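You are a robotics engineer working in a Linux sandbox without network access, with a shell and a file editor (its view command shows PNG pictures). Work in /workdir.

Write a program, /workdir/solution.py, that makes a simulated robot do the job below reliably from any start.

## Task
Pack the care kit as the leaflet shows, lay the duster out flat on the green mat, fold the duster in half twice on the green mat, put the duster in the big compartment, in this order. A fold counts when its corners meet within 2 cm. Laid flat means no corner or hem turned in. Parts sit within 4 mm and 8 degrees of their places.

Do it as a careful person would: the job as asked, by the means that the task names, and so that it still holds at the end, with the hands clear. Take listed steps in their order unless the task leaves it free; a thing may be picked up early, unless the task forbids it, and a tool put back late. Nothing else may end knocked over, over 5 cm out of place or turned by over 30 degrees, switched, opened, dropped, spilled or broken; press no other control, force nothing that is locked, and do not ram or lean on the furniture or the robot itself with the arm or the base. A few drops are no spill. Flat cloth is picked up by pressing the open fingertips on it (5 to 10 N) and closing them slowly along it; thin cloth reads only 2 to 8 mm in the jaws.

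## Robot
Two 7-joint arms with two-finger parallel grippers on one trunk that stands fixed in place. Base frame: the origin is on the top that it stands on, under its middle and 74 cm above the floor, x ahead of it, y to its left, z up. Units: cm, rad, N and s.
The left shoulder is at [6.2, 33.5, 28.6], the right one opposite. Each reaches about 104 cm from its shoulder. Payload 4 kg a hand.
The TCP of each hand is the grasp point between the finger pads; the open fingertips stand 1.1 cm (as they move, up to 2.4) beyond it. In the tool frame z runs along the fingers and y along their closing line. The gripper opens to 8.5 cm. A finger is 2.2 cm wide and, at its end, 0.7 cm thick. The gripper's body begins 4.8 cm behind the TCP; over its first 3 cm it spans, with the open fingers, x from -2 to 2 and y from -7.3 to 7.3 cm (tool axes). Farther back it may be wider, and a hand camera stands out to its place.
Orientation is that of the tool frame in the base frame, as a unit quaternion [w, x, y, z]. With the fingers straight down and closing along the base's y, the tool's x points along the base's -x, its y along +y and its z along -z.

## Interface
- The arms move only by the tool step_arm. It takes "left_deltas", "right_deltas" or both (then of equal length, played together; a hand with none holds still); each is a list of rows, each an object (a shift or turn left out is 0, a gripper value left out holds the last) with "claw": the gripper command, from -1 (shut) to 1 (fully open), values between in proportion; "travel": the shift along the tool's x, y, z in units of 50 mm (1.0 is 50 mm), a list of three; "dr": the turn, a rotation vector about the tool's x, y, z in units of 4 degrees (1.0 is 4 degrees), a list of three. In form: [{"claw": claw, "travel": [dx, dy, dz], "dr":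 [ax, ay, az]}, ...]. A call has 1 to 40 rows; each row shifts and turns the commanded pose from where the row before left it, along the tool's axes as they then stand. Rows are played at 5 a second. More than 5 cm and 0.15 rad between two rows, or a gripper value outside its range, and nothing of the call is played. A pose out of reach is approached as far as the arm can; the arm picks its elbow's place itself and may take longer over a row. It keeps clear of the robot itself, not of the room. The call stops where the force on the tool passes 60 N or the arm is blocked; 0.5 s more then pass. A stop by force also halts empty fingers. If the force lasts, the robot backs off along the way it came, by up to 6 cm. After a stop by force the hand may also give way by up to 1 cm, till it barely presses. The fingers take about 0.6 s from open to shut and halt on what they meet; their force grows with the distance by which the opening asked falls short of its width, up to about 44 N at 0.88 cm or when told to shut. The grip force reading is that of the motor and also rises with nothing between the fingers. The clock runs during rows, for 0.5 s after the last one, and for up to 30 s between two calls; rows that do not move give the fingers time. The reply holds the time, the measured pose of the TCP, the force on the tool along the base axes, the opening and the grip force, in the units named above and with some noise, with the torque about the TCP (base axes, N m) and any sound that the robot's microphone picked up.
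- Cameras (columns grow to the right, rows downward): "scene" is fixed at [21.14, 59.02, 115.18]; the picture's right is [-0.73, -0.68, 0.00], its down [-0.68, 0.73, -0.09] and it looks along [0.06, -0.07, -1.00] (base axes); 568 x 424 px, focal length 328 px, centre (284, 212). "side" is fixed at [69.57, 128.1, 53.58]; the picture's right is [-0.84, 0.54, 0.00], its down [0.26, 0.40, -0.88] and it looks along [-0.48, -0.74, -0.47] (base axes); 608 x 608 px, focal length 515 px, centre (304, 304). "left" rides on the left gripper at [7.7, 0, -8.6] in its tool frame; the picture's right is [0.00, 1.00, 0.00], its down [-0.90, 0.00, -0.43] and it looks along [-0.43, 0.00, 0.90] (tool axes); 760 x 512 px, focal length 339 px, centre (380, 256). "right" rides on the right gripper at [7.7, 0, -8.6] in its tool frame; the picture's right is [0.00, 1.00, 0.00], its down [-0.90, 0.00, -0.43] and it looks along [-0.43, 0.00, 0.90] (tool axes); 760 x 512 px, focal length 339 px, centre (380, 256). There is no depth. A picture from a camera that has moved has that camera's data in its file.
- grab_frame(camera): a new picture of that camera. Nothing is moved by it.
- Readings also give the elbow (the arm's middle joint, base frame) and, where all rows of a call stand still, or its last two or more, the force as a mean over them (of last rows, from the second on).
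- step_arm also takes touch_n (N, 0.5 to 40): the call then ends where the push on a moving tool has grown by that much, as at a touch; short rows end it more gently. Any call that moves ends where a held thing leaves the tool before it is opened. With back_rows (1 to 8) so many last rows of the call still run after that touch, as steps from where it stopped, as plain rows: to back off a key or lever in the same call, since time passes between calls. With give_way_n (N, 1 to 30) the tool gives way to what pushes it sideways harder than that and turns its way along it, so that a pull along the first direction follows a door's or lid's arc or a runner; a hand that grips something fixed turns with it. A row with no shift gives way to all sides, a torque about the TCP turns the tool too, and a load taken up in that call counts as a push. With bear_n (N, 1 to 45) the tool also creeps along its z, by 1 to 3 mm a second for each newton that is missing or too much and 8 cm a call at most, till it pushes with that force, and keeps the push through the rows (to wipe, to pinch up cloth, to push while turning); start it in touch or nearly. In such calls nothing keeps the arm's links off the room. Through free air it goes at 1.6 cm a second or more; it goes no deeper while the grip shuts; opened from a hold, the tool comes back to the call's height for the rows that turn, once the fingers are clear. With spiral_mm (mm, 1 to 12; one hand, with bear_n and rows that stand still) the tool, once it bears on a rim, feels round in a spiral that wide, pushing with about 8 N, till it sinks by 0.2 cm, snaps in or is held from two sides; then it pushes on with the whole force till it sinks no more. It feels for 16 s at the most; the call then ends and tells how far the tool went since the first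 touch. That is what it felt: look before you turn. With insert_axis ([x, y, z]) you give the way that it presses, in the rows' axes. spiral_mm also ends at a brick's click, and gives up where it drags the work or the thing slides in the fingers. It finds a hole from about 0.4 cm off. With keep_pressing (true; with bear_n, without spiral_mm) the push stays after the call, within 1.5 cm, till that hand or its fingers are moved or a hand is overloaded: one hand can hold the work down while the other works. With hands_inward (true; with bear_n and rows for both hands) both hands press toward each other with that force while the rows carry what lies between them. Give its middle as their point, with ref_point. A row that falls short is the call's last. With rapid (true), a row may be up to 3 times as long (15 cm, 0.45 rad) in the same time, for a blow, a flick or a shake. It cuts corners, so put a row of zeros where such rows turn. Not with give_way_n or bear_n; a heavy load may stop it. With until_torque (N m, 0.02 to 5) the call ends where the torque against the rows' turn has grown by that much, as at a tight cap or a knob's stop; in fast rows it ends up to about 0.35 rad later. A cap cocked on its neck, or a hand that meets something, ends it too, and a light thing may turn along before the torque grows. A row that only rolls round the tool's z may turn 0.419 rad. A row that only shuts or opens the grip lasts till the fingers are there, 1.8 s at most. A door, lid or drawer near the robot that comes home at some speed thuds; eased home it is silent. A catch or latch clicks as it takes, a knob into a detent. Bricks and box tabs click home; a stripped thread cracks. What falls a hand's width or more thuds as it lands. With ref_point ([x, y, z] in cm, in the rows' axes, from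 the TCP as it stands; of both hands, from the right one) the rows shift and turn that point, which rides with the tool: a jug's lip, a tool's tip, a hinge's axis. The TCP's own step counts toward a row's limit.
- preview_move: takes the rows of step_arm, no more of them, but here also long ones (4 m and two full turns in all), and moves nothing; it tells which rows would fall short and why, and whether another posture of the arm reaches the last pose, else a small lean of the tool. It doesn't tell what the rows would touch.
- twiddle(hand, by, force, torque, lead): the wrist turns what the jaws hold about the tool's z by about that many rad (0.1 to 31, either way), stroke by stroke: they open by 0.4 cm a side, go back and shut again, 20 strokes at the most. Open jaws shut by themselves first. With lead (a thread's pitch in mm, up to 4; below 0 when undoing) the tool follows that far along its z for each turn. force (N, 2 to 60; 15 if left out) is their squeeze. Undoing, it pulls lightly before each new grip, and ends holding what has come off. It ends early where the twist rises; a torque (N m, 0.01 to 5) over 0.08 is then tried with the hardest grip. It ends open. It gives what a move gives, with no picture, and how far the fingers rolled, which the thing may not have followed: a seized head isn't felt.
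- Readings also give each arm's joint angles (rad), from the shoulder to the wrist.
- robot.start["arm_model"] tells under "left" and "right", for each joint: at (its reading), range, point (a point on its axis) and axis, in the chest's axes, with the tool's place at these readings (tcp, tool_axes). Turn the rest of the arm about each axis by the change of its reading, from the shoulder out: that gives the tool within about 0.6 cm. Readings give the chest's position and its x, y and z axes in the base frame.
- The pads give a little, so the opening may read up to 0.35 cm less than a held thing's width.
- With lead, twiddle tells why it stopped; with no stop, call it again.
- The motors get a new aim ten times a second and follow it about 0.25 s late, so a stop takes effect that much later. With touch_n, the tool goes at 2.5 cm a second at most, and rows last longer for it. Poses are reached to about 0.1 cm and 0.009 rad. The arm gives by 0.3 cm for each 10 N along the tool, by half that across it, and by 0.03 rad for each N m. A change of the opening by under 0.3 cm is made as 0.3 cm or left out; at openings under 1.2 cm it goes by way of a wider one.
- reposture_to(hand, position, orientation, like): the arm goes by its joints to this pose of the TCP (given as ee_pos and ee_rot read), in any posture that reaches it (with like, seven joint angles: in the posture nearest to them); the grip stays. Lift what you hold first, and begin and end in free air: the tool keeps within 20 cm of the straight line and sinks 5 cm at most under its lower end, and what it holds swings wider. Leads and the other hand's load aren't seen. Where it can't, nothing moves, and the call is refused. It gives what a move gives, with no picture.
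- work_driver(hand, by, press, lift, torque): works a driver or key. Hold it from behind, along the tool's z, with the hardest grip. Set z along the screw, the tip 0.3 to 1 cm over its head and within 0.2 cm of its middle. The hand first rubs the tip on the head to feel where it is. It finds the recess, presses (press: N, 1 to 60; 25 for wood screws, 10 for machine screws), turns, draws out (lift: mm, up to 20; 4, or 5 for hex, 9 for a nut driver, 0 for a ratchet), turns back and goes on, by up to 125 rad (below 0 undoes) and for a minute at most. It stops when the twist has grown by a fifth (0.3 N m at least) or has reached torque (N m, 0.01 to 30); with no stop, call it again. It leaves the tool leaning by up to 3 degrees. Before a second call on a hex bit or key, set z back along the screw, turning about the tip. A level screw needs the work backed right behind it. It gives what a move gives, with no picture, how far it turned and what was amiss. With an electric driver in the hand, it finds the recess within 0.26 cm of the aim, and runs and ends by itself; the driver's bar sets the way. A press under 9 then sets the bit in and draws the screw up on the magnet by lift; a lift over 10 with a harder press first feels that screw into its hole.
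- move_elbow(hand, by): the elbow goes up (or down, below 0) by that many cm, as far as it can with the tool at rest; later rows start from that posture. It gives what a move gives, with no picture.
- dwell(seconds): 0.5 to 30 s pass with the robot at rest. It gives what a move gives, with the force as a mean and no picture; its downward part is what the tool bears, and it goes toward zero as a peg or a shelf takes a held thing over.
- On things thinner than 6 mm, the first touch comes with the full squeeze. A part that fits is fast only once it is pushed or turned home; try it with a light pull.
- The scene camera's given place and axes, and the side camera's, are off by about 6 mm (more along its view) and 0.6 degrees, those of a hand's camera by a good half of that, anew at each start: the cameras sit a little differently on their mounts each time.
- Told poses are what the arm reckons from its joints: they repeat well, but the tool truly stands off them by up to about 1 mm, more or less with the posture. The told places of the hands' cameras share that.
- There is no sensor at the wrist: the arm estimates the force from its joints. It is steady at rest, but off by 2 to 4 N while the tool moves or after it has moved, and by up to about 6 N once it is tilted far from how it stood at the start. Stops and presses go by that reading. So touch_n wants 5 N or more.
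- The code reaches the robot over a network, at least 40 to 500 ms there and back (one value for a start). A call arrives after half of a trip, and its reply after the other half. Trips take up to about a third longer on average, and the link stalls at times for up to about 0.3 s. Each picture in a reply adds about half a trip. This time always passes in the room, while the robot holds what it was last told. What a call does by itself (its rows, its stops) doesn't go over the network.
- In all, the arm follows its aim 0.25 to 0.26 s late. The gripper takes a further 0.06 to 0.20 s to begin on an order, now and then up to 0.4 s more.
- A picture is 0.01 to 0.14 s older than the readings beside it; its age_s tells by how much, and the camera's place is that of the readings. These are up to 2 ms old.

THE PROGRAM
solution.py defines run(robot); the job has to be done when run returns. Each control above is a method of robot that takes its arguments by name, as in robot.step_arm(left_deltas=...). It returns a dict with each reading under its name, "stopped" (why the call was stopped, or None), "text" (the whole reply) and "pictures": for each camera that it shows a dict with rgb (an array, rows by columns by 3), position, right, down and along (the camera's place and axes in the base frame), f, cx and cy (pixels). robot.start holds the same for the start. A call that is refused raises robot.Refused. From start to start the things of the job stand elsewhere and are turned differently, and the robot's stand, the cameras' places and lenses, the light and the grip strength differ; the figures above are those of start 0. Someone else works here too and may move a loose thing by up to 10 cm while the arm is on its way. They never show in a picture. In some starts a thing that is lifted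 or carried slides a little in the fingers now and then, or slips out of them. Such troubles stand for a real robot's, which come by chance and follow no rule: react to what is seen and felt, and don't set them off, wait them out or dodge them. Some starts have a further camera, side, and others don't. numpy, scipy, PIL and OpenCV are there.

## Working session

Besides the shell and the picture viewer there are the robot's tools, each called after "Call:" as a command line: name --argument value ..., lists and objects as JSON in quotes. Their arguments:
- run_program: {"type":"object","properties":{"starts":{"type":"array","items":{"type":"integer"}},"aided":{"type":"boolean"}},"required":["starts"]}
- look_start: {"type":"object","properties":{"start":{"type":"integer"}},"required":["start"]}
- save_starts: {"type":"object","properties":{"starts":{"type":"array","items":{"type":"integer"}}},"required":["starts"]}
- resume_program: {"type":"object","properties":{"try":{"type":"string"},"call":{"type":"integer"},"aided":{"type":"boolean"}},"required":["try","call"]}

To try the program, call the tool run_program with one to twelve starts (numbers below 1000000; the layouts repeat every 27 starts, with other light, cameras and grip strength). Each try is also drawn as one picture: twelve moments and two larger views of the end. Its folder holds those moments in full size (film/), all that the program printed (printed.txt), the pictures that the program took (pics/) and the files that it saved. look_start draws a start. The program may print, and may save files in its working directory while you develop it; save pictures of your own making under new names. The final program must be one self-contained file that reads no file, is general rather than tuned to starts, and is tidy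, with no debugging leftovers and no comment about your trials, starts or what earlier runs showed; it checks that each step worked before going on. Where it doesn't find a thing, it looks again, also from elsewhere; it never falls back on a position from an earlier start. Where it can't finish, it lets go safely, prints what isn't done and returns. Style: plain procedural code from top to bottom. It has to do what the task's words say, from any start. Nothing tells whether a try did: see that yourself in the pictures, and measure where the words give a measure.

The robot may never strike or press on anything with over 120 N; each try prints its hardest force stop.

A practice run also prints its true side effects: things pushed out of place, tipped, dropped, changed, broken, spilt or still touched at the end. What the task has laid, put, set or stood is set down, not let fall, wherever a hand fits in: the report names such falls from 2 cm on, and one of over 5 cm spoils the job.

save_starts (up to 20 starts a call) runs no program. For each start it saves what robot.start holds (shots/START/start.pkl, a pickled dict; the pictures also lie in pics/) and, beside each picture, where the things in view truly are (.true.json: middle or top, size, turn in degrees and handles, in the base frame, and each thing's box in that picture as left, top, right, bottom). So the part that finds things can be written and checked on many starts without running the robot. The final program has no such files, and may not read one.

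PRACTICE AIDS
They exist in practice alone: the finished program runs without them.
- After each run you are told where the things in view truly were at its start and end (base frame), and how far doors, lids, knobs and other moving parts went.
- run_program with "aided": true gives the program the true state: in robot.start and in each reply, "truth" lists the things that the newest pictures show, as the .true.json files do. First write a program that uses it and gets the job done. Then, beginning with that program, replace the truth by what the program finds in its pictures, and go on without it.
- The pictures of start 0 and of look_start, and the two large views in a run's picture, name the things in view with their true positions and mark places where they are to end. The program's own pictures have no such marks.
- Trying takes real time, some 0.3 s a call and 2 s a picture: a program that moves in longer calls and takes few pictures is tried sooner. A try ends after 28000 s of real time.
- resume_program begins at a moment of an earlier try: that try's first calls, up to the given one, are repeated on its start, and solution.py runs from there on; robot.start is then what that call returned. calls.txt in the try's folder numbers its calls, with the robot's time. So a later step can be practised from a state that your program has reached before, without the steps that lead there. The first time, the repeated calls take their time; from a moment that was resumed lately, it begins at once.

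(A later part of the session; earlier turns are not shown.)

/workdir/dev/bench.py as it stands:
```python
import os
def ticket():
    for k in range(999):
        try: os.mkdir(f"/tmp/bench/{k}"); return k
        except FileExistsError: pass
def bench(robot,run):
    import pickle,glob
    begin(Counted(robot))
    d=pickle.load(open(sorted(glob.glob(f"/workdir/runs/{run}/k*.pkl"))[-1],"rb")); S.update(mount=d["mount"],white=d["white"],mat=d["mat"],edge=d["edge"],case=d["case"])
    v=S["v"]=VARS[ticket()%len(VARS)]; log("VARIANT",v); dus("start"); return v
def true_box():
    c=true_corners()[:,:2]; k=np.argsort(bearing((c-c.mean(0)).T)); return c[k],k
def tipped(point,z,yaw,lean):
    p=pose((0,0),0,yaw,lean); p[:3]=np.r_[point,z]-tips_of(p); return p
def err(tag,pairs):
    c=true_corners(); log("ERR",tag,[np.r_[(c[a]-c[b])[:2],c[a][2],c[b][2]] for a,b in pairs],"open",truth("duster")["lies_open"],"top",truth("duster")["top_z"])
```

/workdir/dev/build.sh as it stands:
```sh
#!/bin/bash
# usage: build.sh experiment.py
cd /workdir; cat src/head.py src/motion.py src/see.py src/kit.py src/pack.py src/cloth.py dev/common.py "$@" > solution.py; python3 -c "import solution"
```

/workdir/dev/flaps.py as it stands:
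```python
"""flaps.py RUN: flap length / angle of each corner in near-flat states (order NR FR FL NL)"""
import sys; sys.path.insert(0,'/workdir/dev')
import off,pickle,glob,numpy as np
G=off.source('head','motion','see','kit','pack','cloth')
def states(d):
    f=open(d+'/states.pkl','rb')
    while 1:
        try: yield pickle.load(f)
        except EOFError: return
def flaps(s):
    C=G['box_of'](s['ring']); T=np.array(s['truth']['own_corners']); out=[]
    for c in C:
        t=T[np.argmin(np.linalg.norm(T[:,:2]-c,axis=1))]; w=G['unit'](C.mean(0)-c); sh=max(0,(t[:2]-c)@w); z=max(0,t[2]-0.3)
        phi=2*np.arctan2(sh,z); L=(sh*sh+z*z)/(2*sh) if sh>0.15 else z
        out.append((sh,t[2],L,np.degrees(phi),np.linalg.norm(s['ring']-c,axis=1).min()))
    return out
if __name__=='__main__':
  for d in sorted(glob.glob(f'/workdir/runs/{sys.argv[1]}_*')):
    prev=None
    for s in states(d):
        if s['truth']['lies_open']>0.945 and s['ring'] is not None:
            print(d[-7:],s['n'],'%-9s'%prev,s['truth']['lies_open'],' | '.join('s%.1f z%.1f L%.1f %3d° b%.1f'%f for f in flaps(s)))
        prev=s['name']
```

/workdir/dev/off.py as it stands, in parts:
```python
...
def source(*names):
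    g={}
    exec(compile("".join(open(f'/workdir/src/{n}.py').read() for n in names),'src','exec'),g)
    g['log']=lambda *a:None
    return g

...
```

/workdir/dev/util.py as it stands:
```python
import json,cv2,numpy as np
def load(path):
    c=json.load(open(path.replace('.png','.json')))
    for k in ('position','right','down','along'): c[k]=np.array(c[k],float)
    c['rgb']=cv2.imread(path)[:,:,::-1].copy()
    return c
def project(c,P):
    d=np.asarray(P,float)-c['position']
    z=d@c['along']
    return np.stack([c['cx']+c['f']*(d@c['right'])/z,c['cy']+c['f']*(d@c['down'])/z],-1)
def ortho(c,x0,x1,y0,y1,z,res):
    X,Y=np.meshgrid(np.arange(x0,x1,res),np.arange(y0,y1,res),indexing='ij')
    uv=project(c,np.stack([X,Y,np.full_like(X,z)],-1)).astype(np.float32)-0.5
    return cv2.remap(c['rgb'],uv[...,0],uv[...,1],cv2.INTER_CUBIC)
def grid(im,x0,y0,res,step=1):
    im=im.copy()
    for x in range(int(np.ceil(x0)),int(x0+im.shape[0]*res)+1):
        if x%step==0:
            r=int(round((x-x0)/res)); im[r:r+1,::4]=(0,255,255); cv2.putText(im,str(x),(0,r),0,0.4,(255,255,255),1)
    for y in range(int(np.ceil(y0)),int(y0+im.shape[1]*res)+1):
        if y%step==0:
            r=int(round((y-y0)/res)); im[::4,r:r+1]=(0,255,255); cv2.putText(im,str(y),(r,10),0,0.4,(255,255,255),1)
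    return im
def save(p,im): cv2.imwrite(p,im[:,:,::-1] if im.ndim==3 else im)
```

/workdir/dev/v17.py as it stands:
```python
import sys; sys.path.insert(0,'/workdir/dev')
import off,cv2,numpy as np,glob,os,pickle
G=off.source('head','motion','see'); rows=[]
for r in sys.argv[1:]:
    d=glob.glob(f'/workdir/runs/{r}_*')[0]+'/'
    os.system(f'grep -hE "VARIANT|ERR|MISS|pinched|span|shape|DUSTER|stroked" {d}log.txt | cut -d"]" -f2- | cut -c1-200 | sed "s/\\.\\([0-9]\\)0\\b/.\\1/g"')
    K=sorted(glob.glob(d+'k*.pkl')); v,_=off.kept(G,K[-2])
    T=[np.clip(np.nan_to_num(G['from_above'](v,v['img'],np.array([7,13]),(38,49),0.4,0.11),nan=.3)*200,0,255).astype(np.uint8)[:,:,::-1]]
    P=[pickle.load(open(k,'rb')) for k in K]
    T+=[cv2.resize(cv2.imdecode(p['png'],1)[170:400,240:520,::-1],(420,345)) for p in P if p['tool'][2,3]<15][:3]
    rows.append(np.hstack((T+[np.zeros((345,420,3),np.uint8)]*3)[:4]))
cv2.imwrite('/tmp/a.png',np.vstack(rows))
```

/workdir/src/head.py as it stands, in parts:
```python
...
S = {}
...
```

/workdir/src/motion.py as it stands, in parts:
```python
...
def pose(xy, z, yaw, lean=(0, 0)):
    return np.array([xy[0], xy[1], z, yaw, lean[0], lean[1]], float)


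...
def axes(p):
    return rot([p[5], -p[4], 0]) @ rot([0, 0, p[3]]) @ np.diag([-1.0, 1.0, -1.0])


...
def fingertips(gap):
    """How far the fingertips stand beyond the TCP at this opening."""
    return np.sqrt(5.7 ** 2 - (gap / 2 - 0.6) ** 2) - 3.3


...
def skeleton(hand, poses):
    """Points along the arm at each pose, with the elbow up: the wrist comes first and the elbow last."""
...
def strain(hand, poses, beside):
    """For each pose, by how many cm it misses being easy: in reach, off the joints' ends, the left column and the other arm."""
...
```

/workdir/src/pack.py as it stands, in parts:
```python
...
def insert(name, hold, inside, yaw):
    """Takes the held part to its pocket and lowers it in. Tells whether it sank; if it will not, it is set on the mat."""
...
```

Call:
resume_program --try "031_start37" --call 50 --aided true

```text
start 37: the program ran to its end; ended at 158 s after 21 calls; force stops 0; side effects: none; picture: runs/045_start37/film.png
truly, at the start (base frame, cm): string wax stick middle [12.9, 86.5, 3.2], turned -92.0 degrees; cleaner bottle middle [39.5, 96.8, 4.3], turned 110.0 degrees; lemon oil bottle middle [19.2, 94.9, 3.8], turned -176.0 degrees; pick tin middle [13.5, 93.7, 1.5], turned 80.0 degrees; steel slide middle [25.5, 90.2, 2.8], turned -110.0 degrees; fret eraser middle [19.2, 86.5, 1.4], turned -8.0 degrees; string winder middle [34.9, 88.8, 1.1], turned -12.0 degrees; duster middle [31.1, 11.2, 2.1], its own corners [[24.4, 4.8, 0.9], [27.1, 12.9, 0.1], [30.2, 21.0, 0.1], [34.7, 2.0, 0.1]], 20% lying open; green mat top [22.7, 43.0, 0.2], turned 90.0 degrees; big compartment top [30.2, 72.5, 0.6], turned 90.0 degrees; leaflet middle [-9.9, 74.4, 13.3], turned 96.0 degrees; folded teal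 t-shirt middle [25.0, -12.5, 3.1], turned 91.0 degrees; folded teal t-shirt middle [24.7, -12.9, 1.0], turned 89.0 degrees; care case middle [23.7, 72.5, 1.3], turned 90.0 degrees
truly, at the end (base frame, cm): string wax stick middle [12.9, 86.5, 3.2], turned -92.0 degrees; cleaner bottle middle [39.5, 96.8, 4.3], turned 110.0 degrees; lemon oil bottle middle [19.2, 94.9, 3.8], turned -176.0 degrees; pick tin middle [13.5, 93.7, 1.5], turned 80.0 degrees; steel slide middle [25.5, 90.2, 2.8], turned -110.0 degrees; fret eraser middle [19.2, 86.5, 1.4], turned -8.0 degrees; string winder middle [34.9, 88.8, 1.1], turned -12.0 degrees; duster middle [33.9, 54.9, 1.2], its own corners [[39.3, 60.0, 0.4], [34.9, 49.4, 0.3], [40.9, 58.4, 0.5], [13.7, 56.8, 0.4]], 41% lying open; green mat top [22.7, 43.0, 0.2], turned 90.0 degrees; big compartment top [30.2, 72.5, 0.6], turned 90.0 degrees; folded teal t-shirt middle [25.0, -12.5, 3.1], turned 91.0 degrees; folded teal t-shirt middle [24.7, -12.9, 1.0], turned 89.0 degrees
```

```bash
cd /workdir; python3 dev/v17.py 044 045; python3 dev/flaps.py 044;  python3 dev/flaps.py 045
```

```text
 VARIANT {lean: 0.09, d0: 1.6}
 DUSTER start [[37.4 17.7 0.1] [15.0 24.1 0.1] [13.6 45.7 0.3] [39.1 47.0 0.3]] 0.83 top 3.0
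 pinched 1.6
 HOLD pinched {left: [0.21 [0.17 24.43]], right: [0.0 [2.15 21.9]]}
 pinched 1.9
 HOLD pinched {left: [0.17 [0.17 24.46]], right: [0.0 [2.24 21.66]]}
 pinched 2.2
 HOLD pinched {left: [0.17 [0.17 24.46]], right: [0.0 [2.38 21.43]]}
 pinched 2.5
 HOLD pinched {left: [0.17 [0.17 24.46]], right: [0.17 [0.08 21.18]]}
 span 26.46 [-0.0 32.31] 0.17 0.0
 DUSTER hanging [[34.8 36.8 0.4] [24.4 31.6 2.1] [17.0 57.3 0.3] [36.0 57.2 20.4]] 0.66 top 20.4
 DUSTER laid [[42.7 51.3 0.4] [36.3 48.7 0.4] [39.4 53.3 0.5] [13.6 56.7 0.5]] 0.44 top 4.3
 HOLD pinched still {left: [0.08 [0.3 24.29]], right: [0.0 [31.01 32.62]]}
 DUSTER open [[42.7 51.3 0.4] [36.3 48.7 0.4] [39.4 53.3 0.5] [14.2 56.6 0.3]] 0.44 top 4.3
 shape? [29.8 29.8] 0.4 0.98 [8.97 -9.59 -15.0 -12.27] [3.4 4.84 1.13 0.59]
 DUSTER end [[42.7 51.3 0.4] [36.3 48.7 0.4] [39.4 53.3 0.5] [14.2 56.6 0.3]] 0.44 top 4.3
 VARIANT {lean: 0.0, d0: 2.0}
 DUSTER start [[37.4 17.7 0.1] [15.0 24.1 0.1] [13.6 45.7 0.3] [39.1 47.0 0.3]] 0.83 top 3.0
 pinched 2.0
 HOLD pinched {left: [0.17 [0.18 24.25]], right: [0.0 [2.34 21.58]]}
 pinched 2.3
 HOLD pinched {left: [0.17 [0.25 24.22]], right: [0.21 [0.42 21.14]]}
 span 26.31 [0.09 32.34] 0.17 0.0
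 DUSTER hanging [[47.8 35.5 -0.5] [21.8 27.6 2.1] [13.9 51.2 0.3] [36.0 57.3 14.5]] 0.83 top 14.5
 DUSTER laid [[39.2 60.0 0.4] [34.9 49.4 0.3] [40.9 58.4 0.5] [13.4 56.6 0.7]] 0.41 top 4.8
 HOLD pinched still {left: [0.13 [0.08 22.69]], right: [0.0 [30.97 32.19]]}
 DUSTER open [[39.3 60.0 0.4] [34.9 49.4 0.3] [40.9 58.4 0.5] [13.8 56.7 0.3]] 0.41 top 4.8
 shape? [29.8 29.8] 0.36 0.99 [0.11 -12.73 -5.41 -19.32] [1.58 0.26 1.52 0.54]
 DUSTER end [[39.3 60.0 0.4] [34.9 49.4 0.3] [40.9 58.4 0.5] [13.7 56.8 0.4]] 0.41 top 4.8
```

View /tmp/a.png

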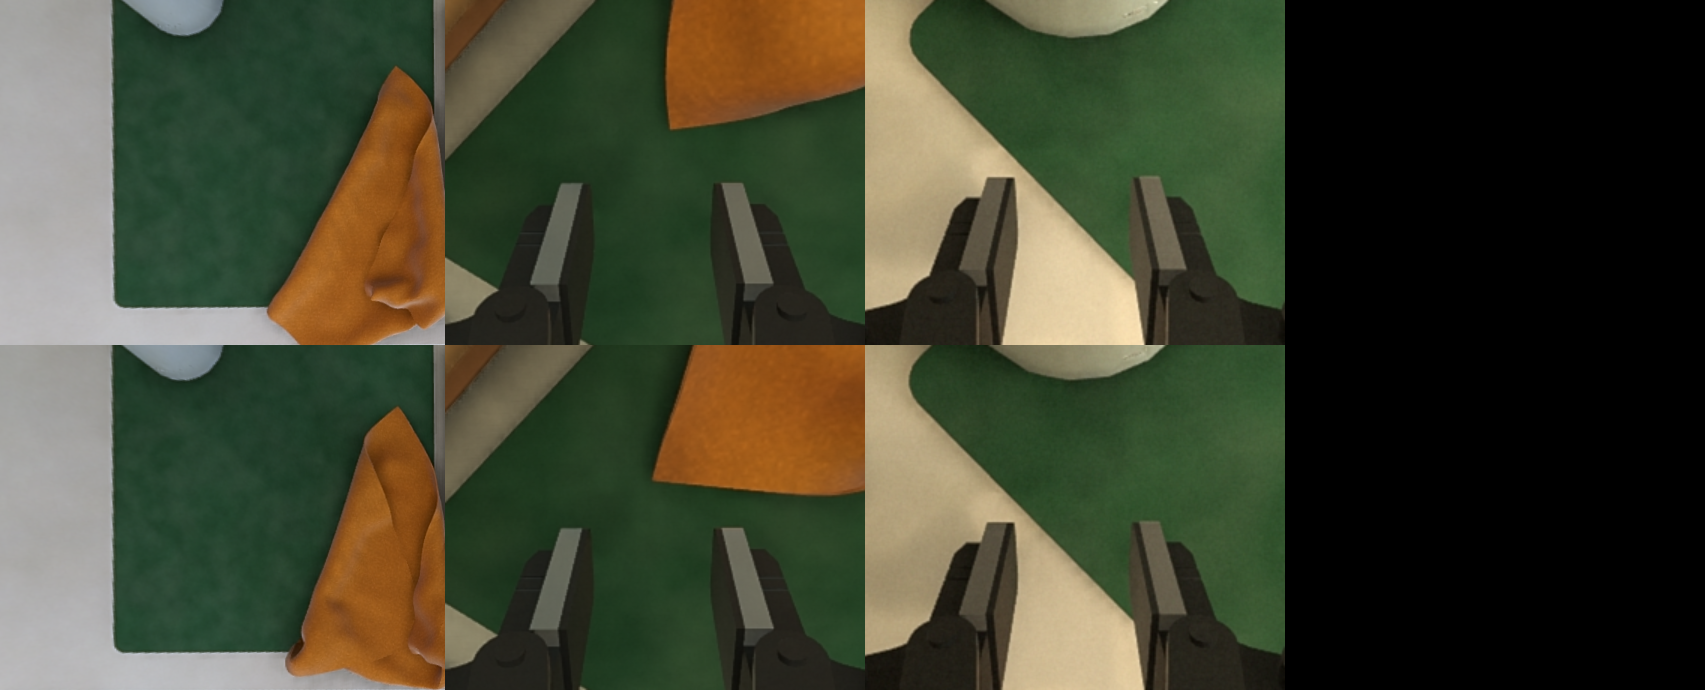

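```bash
cd /workdir; python3 - <<'E'
import sys; sys.path.insert(0,'dev')
from flaps import states
for r in ('33','28'):
    print(r,[(s['n'],s['call']) for s in states('runs/031_start'+r)][:4])
E
sed -i 's/031_start37/031_start33/; 1s/.*/VARS=[dict(lean=0.09,d0=1.3),dict(lean=0.2,d0=1.6)]/' dev/e22.py; rm -rf /tmp/bench/* /tmp/a.png; dev/build.sh dev/bench.py dev/e22.py; grep -h " move \|SHORT" runs/045_start37/log.txt | sed -n 10,12p | cut -c1-700
```

```text
33 [(1, 18), (2, 34), (3, 51), (4, 64)]
28 [(1, 17), (2, 33), (3, 48), (4, 64)]
[9 t134 r63] SHORT {left: [[36.05 54.15 35.35 -2.36 -0.02 0.00] [36.05 54.15 16.73 -1.27 0.01 -0.00] [-0.39 0.32 0.29 1.99 -0.13 0.84 -1.11]], right: [[35.80 27.42 35.30 -0.79 0.09 0.18] [35.97 27.81 16.40 -1.95 0.00 0.00] [1.05 1.06 -0.24 0.59 0.21 1.50 0.01]]} stopped in row 6 (right hand): the held thing left the tool; the commanded pose is now the measured one stopped in row 6 (right hand): the held thing left the tool; the commanded pose is now the measured one
[10 t136 r74] move {left: [[36.05 57.15 16.73 -1.27 0.01 -0.00] [0.04 0.01 -0.05 0.00 -0.00 -0.00] [-1.20 0.00 1.10] 0.17 [-0.45 0.36 0.30 1.93 -0.14 0.87 -1.04] [19.10 39.99 67.90]], right: [[35.97 24.81 16.40 -1.95 0.00 0.00] [0.05 -0.02 0.05 -0.00 0.00 -0.00] [0.10 -0.20 -0.70] 0.00 [1.00 0.96 -0.25 0.80 0.21 1.40 0.00] [24.98 -4.19 52.70]]} None
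[11 t143 r103] move {left: [[13.52 56.74 3.03 -2.36 -0.05 -0.05] [-0.04 -0.08 0.04 -0.00 0.00 0.00] [1.80 0.80 4.20] 0.13 [-1.19 0.53 0.06 2.44 -0.01 0.24 0.47] [13.51 52.90 64.90]], right: [[13.98 24.80 3.18 -0.79 -0.37 0.37] [0.05 -0.00 0.01 -0.00 0.00 0.00] [-0.10 -0.50 -1.10] 0.00 [0.78 1.01 -0.69 1.63 0.21 0.42 1.03] [31.59 -8.41 51.19]]} None
```

Call:
resume_program --try "031_start33" --call 34 --aided true

```text
start 33: the program ran to its end; ended at 140 s after 31 calls; force stops 4, the hardest at 82 N; side effects: none; picture: runs/046_start33/film.png
truly, at the start (base frame, cm): string wax stick middle [39.5, 85.6, 3.2], turned -10.0 degrees; cleaner bottle middle [30.4, 88.5, 4.3], turned 44.0 degrees; lemon oil bottle middle [5.2, 88.8, 3.8], turned -57.0 degrees; pick tin middle [22.1, 88.5, 1.5], turned 106.0 degrees; steel slide middle [12.6, 93.7, 2.8], turned -65.0 degrees; fret eraser middle [7.9, 96.3, 1.4], turned -170.0 degrees; string winder middle [38.5, 92.6, 1.1], turned -22.0 degrees; duster middle [24.7, 13.7, 2.3], its own corners [[16.1, 11.6, 0.1], [20.7, 16.2, 0.1], [29.2, 21.1, 0.1], [23.6, 4.2, 0.1]], 20% lying open; green mat top [22.7, 43.0, 0.2], turned 90.0 degrees; big compartment top [30.2, 72.5, 0.6], turned 90.0 degrees; folded teal t-shirt middle [25.0, -12.5, 3.1], turned 91.0 degrees; leaflet middle [-12.8, 64.3, 13.3], turned 89.0 degrees; folded teal t-shirt middle [24.7, -12.9, 1.0], turned 89.0 degrees; care case middle [23.7, 72.5, 1.3], turned 90.0 degrees
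truly, at the end (base frame, cm): string wax stick middle [39.5, 85.6, 3.2], turned -10.0 degrees; cleaner bottle middle [30.4, 88.5, 4.3], turned 44.0 degrees; lemon oil bottle middle [5.2, 88.8, 3.8], turned -57.0 degrees; pick tin middle [22.1, 88.5, 1.5], turned 106.0 degrees; steel slide middle [12.6, 93.7, 2.8], turned -65.0 degrees; fret eraser middle [7.9, 96.3, 1.4], turned -170.0 degrees; string winder middle [38.5, 92.6, 1.1], turned -22.0 degrees; duster middle [32.0, 32.4, 1.0], its own corners [[33.2, 13.8, 0.1], [25.9, 28.0, 0.3], [37.6, 52.0, 0.3], [29.0, 30.2, 0.3]], 45% lying open; green mat top [22.7, 43.0, 0.2], turned 90.0 degrees; big compartment top [30.2, 72.5, 0.6], turned 90.0 degrees; folded teal t-shirt middle [25.0, -12.5, 3.1], turned 91.0 degrees; folded teal t-shirt middle [24.7, -12.9, 1.0], turned 89.0 degrees
```

```bash
cd /workdir; python3 dev/v17.py 046; python3 dev/flaps.py 046
```

```text
 VARIANT {lean: 0.09, d0: 1.3}
 DUSTER start [[32.9 16.0 0.1] [26.1 29.2 0.3] [33.6 56.5 0.9] [29.3 30.7 0.3]] 0.46 top 3.3
 pinched 1.3
 HOLD pinched {left: [2.17 [3.47 14.24]], right: [2.2 [16.07 26.18]]}
 pinched 1.6
 HOLD pinched {left: [2.48 [1.78 14.04]], right: [2.48 [13.2 23.08]]}
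 pinched 1.9
 HOLD pinched {left: [2.76 [1.64 13.3]], right: [2.76 [10.1 20.31]]}
 pinched 2.2
 HOLD pinched {left: [3.25 [4.03 12.65]], right: [3.08 [8.33 17.74]]}
 pinched 2.5
 HOLD pinched {left: [3.53 [4.39 13.73]], right: [3.43 [6.66 16.19]]}
 pinched 2.8
 HOLD pinched {left: [3.6 [6.37 11.08]], right: [3.67 [8.8 12.78]]}
 DUSTER open [[33.6 14.3 0.1] [25.9 28.0 0.3] [37.6 52.0 0.3] [29.0 30.2 0.3]] 0.44 top 3.6
 shape? [29.8 29.8] 0.42 0.85 [-9.78 11.35 -11.13 -11.37] [7.28 4.7 1.92 0.94]
 DUSTER end [[33.2 13.8 0.1] [25.9 28.0 0.3] [37.6 52.0 0.3] [29.0 30.2 0.3]] 0.45 top 3.4
```

Call:
resume_program --try "031_start33" --call 51 --aided true

```text
start 33: the program ran to its end; ended at 192 s after 30 calls; force stops 0; side effects: none; picture: runs/047_start33/film.png
truly, at the start (base frame, cm): string wax stick middle [39.5, 85.6, 3.2], turned -10.0 degrees; cleaner bottle middle [30.4, 88.5, 4.3], turned 44.0 degrees; lemon oil bottle middle [5.2, 88.8, 3.8], turned -57.0 degrees; pick tin middle [22.1, 88.5, 1.5], turned 106.0 degrees; steel slide middle [12.6, 93.7, 2.8], turned -65.0 degrees; fret eraser middle [7.9, 96.3, 1.4], turned -170.0 degrees; string winder middle [38.5, 92.6, 1.1], turned -22.0 degrees; duster middle [24.7, 13.7, 2.3], its own corners [[16.1, 11.6, 0.1], [20.7, 16.2, 0.1], [29.2, 21.1, 0.1], [23.6, 4.2, 0.1]], 20% lying open; green mat top [22.7, 43.0, 0.2], turned 90.0 degrees; big compartment top [30.2, 72.5, 0.6], turned 90.0 degrees; folded teal t-shirt middle [25.0, -12.5, 3.1], turned 91.0 degrees; leaflet middle [-12.8, 64.3, 13.3], turned 89.0 degrees; folded teal t-shirt middle [24.7, -12.9, 1.0], turned 89.0 degrees; care case middle [23.7, 72.5, 1.3], turned 90.0 degrees
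truly, at the end (base frame, cm): string wax stick middle [39.5, 85.6, 3.2], turned -10.0 degrees; cleaner bottle middle [30.4, 88.5, 4.3], turned 44.0 degrees; lemon oil bottle middle [5.2, 88.8, 3.8], turned -57.0 degrees; pick tin middle [22.1, 88.5, 1.5], turned 106.0 degrees; steel slide middle [12.6, 93.7, 2.8], turned -65.0 degrees; fret eraser middle [7.9, 96.3, 1.4], turned -170.0 degrees; string winder middle [38.5, 92.6, 1.1], turned -22.0 degrees; duster middle [21.4, 39.2, 0.4], its own corners [[32.9, 23.3, 0.1], [13.9, 26.2, 0.3], [11.0, 55.3, 0.9], [35.3, 51.4, 0.3]], 85% lying open; green mat top [22.7, 43.0, 0.2], turned 90.0 degrees; big compartment top [30.2, 72.5, 0.6], turned 90.0 degrees; folded teal t-shirt middle [25.0, -12.5, 3.1], turned 91.0 degrees; folded teal t-shirt middle [24.7, -12.9, 1.0], turned 89.0 degrees
```

Call:
resume_program --try "031_start33" --call 51 --aided true

```text
start 33: the program ran to its end; ended at 194 s after 27 calls; force stops 0; side effects: none; picture: runs/048_start33/film.png
truly, at the start (base frame, cm): string wax stick middle [39.5, 85.6, 3.2], turned -10.0 degrees; cleaner bottle middle [30.4, 88.5, 4.3], turned 44.0 degrees; lemon oil bottle middle [5.2, 88.8, 3.8], turned -57.0 degrees; pick tin middle [22.1, 88.5, 1.5], turned 106.0 degrees; steel slide middle [12.6, 93.7, 2.8], turned -65.0 degrees; fret eraser middle [7.9, 96.3, 1.4], turned -170.0 degrees; string winder middle [38.5, 92.6, 1.1], turned -22.0 degrees; duster middle [24.7, 13.7, 2.3], its own corners [[16.1, 11.6, 0.1], [20.7, 16.2, 0.1], [29.2, 21.1, 0.1], [23.6, 4.2, 0.1]], 20% lying open; green mat top [22.7, 43.0, 0.2], turned 90.0 degrees; big compartment top [30.2, 72.5, 0.6], turned 90.0 degrees; folded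 teal t-shirt middle [25.0, -12.5, 3.1], turned 91.0 degrees; leaflet middle [-12.8, 64.3, 13.3], turned 89.0 degrees; folded teal t-shirt middle [24.7, -12.9, 1.0], turned 89.0 degrees; care case middle [23.7, 72.5, 1.3], turned 90.0 degrees
truly, at the end (base frame, cm): string wax stick middle [39.5, 85.6, 3.2], turned -10.0 degrees; cleaner bottle middle [30.4, 88.5, 4.3], turned 44.0 degrees; lemon oil bottle middle [5.2, 88.8, 3.8], turned -57.0 degrees; pick tin middle [22.1, 88.5, 1.5], turned 106.0 degrees; steel slide middle [12.6, 93.7, 2.8], turned -65.0 degrees; fret eraser middle [7.9, 96.3, 1.4], turned -170.0 degrees; string winder middle [38.5, 92.6, 1.1], turned -22.0 degrees; duster middle [31.3, 55.2, 1.6], its own corners [[38.1, 58.4, 1.5], [29.6, 53.0, 0.9], [40.2, 57.6, 1.0], [13.3, 56.0, 0.8]], 33% lying open; green mat top [22.7, 43.0, 0.2], turned 90.0 degrees; big compartment top [30.2, 72.5, 0.6], turned 90.0 degrees; folded teal t-shirt middle [25.0, -12.5, 3.1], turned 91.0 degrees; folded teal t-shirt middle [24.7, -12.9, 1.0], turned 89.0 degrees
```

```bash
cd /workdir; python3 dev/v17.py 047 048; python3 dev/flaps.py 047;  python3 dev/flaps.py 048
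```

```text
 VARIANT {lean: 0.2, d0: 1.6}
 DUSTER start [[33.6 22.6 0.1] [13.9 26.2 0.3] [11.0 55.3 0.9] [36.6 51.5 0.3]] 0.86 top 1.7
 pinched 1.6
 HOLD pinched {left: [0.0 [2.25 25.0]], right: [0.03 [2.02 18.68]]}
 pinched 1.9
 HOLD pinched {left: [0.0 [2.41 24.79]], right: [0.0 [2.24 18.48]]}
 pinched 2.2
 HOLD pinched {left: [0.0 [2.53 24.58]], right: [0.0 [2.48 18.35]]}
 pinched 2.5
 HOLD pinched {left: [0.0 [2.33 24.49]], right: [0.0 [2.72 18.13]]}
 pinched 2.8
 HOLD pinched {left: [0.0 [2.47 24.23]], right: [0.0 [2.83 17.96]]}
 pinched 3.1
 HOLD pinched {left: [0.0 [2.75 24.07]], right: [0.0 [2.93 17.67]]}
 DUSTER open [[32.9 23.3 0.1] [13.9 26.2 0.3] [11.0 55.3 0.9] [35.3 51.4 0.3]] 0.85 top 1.7
 shape? [29.8 29.8] 0.84 0.99 [-6.0 -1.03 -2.22 0.29] [0.77 1.23 1.86 0.45]
 DUSTER end [[32.9 23.3 0.1] [13.9 26.2 0.3] [11.0 55.3 0.9] [35.3 51.4 0.3]] 0.85 top 1.7
 VARIANT {lean: 0.09, d0: 1.3}
 DUSTER start [[33.6 22.6 0.1] [13.9 26.2 0.3] [11.0 55.3 0.9] [36.6 51.5 0.3]] 0.86 top 1.7
 pinched 1.3
 HOLD pinched {left: [0.07 [0.25 25.31]], right: [0.0 [2.09 18.98]]}
 pinched 1.6
 HOLD pinched {left: [0.1 [0.86 25.15]], right: [0.0 [2.45 18.74]]}
 pinched 1.9
 HOLD pinched {left: [0.1 [0.88 25.14]], right: [0.0 [2.69 18.56]]}
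 pinched 2.2
 HOLD pinched {left: [0.1 [0.88 25.12]], right: [0.17 [0.19 18.34]]}
 span 26.37 [0.0 32.37] 0.1 0.07
 DUSTER hanging [[36.5 61.5 5.8] [25.1 45.4 0.9] [42.8 58.9 5.4] [36.1 57.3 33.4]] 0.22 top 33.4
 DUSTER laid [[38.1 58.3 1.8] [29.6 53.0 0.9] [40.0 57.4 1.1] [13.7 56.8 1.3]] 0.32 top 5.2
 HOLD pinched still {left: [0.1 [0.87 16.42]], right: [0.07 [31.18 31.99]]}
 DUSTER open [[38.1 58.4 1.5] [29.6 53.0 0.9] [40.1 57.6 1.0] [14.1 56.2 0.8]] 0.32 top 4.5
 shape? [29.8 29.8] 0.28 0.97 [-1.6 -15.34 -7.55 -19.15] [4.25 0.77 1.77 0.41]
 DUSTER end [[38.1 58.4 1.5] [29.6 53.0 0.9] [40.2 57.6 1.0] [13.3 56.0 0.8]] 0.33 top 4.5
```

View /tmp/a.png

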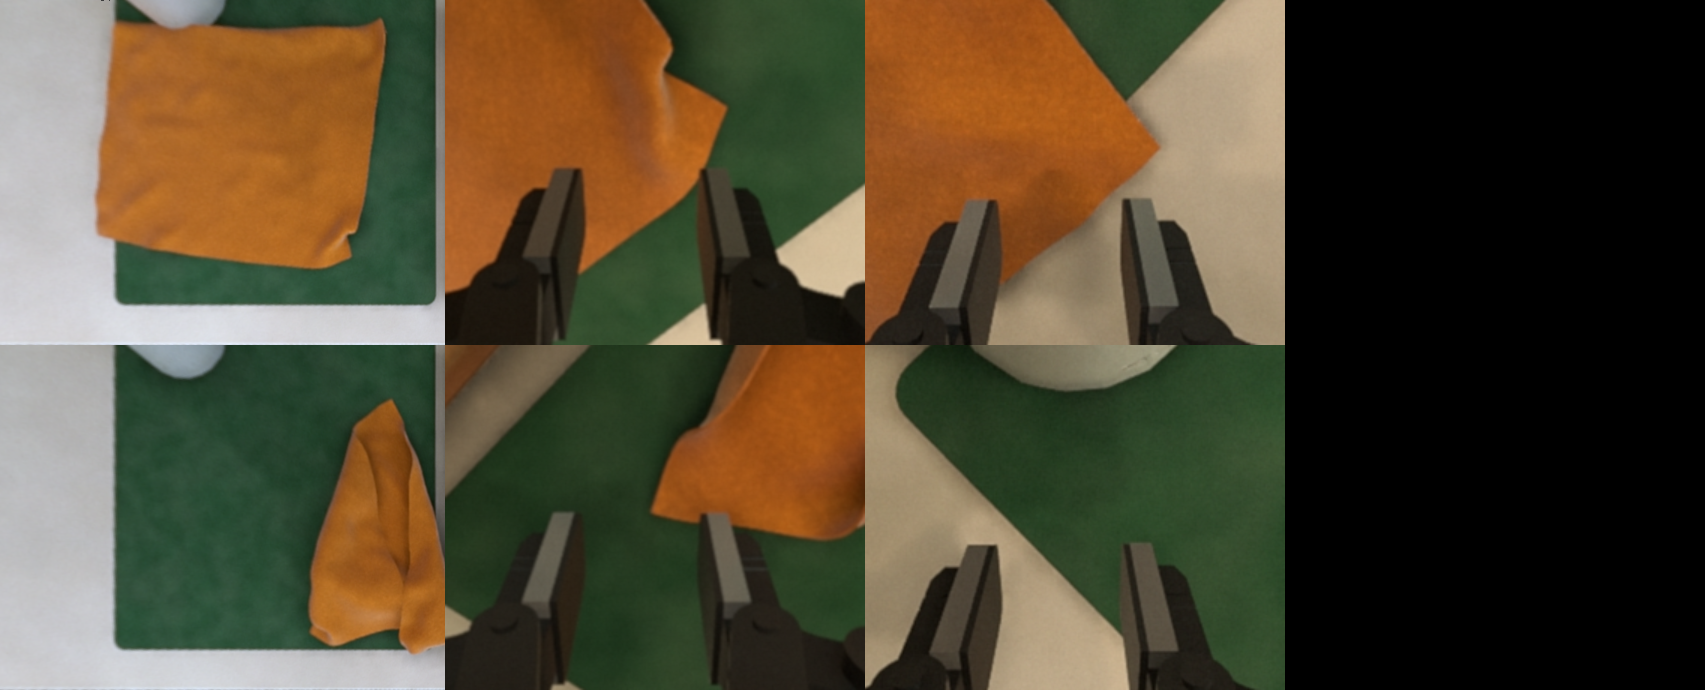

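```bash
cd /workdir; cat > dev/t15.py <<'E'
import sys; sys.path.insert(0,'/workdir/dev')
import off,numpy as np
G=off.source('head','motion','see','kit','pack','cloth'); globals().update(G)
S["shoulder"]={"left":np.array([6.2,33.5,28.6]),"right":np.array([6.2,-33.5,28.6])}
def jaw_pose(point,yaw,lean,gap):
    p=pose(point,point[2],yaw,lean); R=axes(p); p[:3]+=gap/2*R[:,1]*np.sign(R[2,1])-fingertips(gap)*R[:,2]; return p
far=pose((0,0),200,0)
for edge in (45.3,40.3):
  for al in (0.25,0.4,0.6):
    for th in (0.85,1.05):
        out=[]
        for yc in (30,35,40,45):
            row=[]
            for h,sg in (("left",1),("right",-1)):
                a=np.array([-np.sin(al),-sg*np.cos(al)]); yaw=-al if h=="left" else -np.pi+al
                P=np.array([jaw_pose(np.array([edge+1.8,yc+sg*(15-i),z]),yaw,th*a,g) for i,z,g in ((-2,4,7),(-2,-3,7),(2.3,-3,7),(2.3,0.1,0))])
                w=skeleton(h,P)[:,0]-S["shoulder"][h]
                row.append("%.1f/%.0f"%(strain(h,P,far).max(),np.linalg.norm(w,axis=1).max()))
            out.append(" ".join(row))
        print(edge,al,th," | ".join(out))
E
python3 dev/t15.py
```

```text
45.3 0.25 0.85 0.0/59 0.0/55 | 0.0/62 0.0/58 | 0.0/65 0.0/61 | 0.0/69 0.0/65
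45.3 0.25 1.05 0.0/63 0.0/55 | 0.0/66 0.0/58 | 2.0/69 0.0/60 | 9.2/73 0.0/63
45.3 0.4 0.85 0.0/61 0.0/59 | 0.0/63 0.0/61 | 0.0/67 0.0/64 | 1.3/70 0.0/68
45.3 0.4 1.05 0.0/65 0.0/59 | 0.8/68 0.0/61 | 5.2/71 0.0/64 | 15.6/75 0.0/67
45.3 0.6 0.85 0.0/63 0.0/63 | 0.0/66 0.0/66 | 0.0/68 0.0/69 | 4.3/71 0.4/72
45.3 0.6 1.05 0.7/67 0.0/64 | 4.4/70 0.0/67 | 10.7/73 0.0/69 | 19.5/76 0.6/72
40.3 0.25 0.85 0.0/55 0.0/51 | 0.0/58 0.0/54 | 0.0/62 0.0/58 | 0.0/65 0.0/61
40.3 0.25 1.05 0.0/59 0.0/51 | 0.0/63 0.0/53 | 0.0/66 0.0/56 | 3.6/70 0.0/60
40.3 0.4 0.85 0.0/56 0.0/54 | 0.0/60 0.0/57 | 0.0/63 0.0/61 | 0.0/67 0.0/64
40.3 0.4 1.05 0.0/61 0.0/55 | 0.0/64 0.0/57 | 1.5/68 0.0/60 | 6.3/71 0.0/63
40.3 0.6 0.85 0.0/59 0.0/59 | 0.0/61 0.0/62 | 0.0/64 0.0/65 | 0.0/68 0.0/68
40.3 0.6 1.05 0.0/63 0.0/60 | 0.3/66 0.0/62 | 4.1/69 0.0/65 | 9.8/73 0.0/68
```

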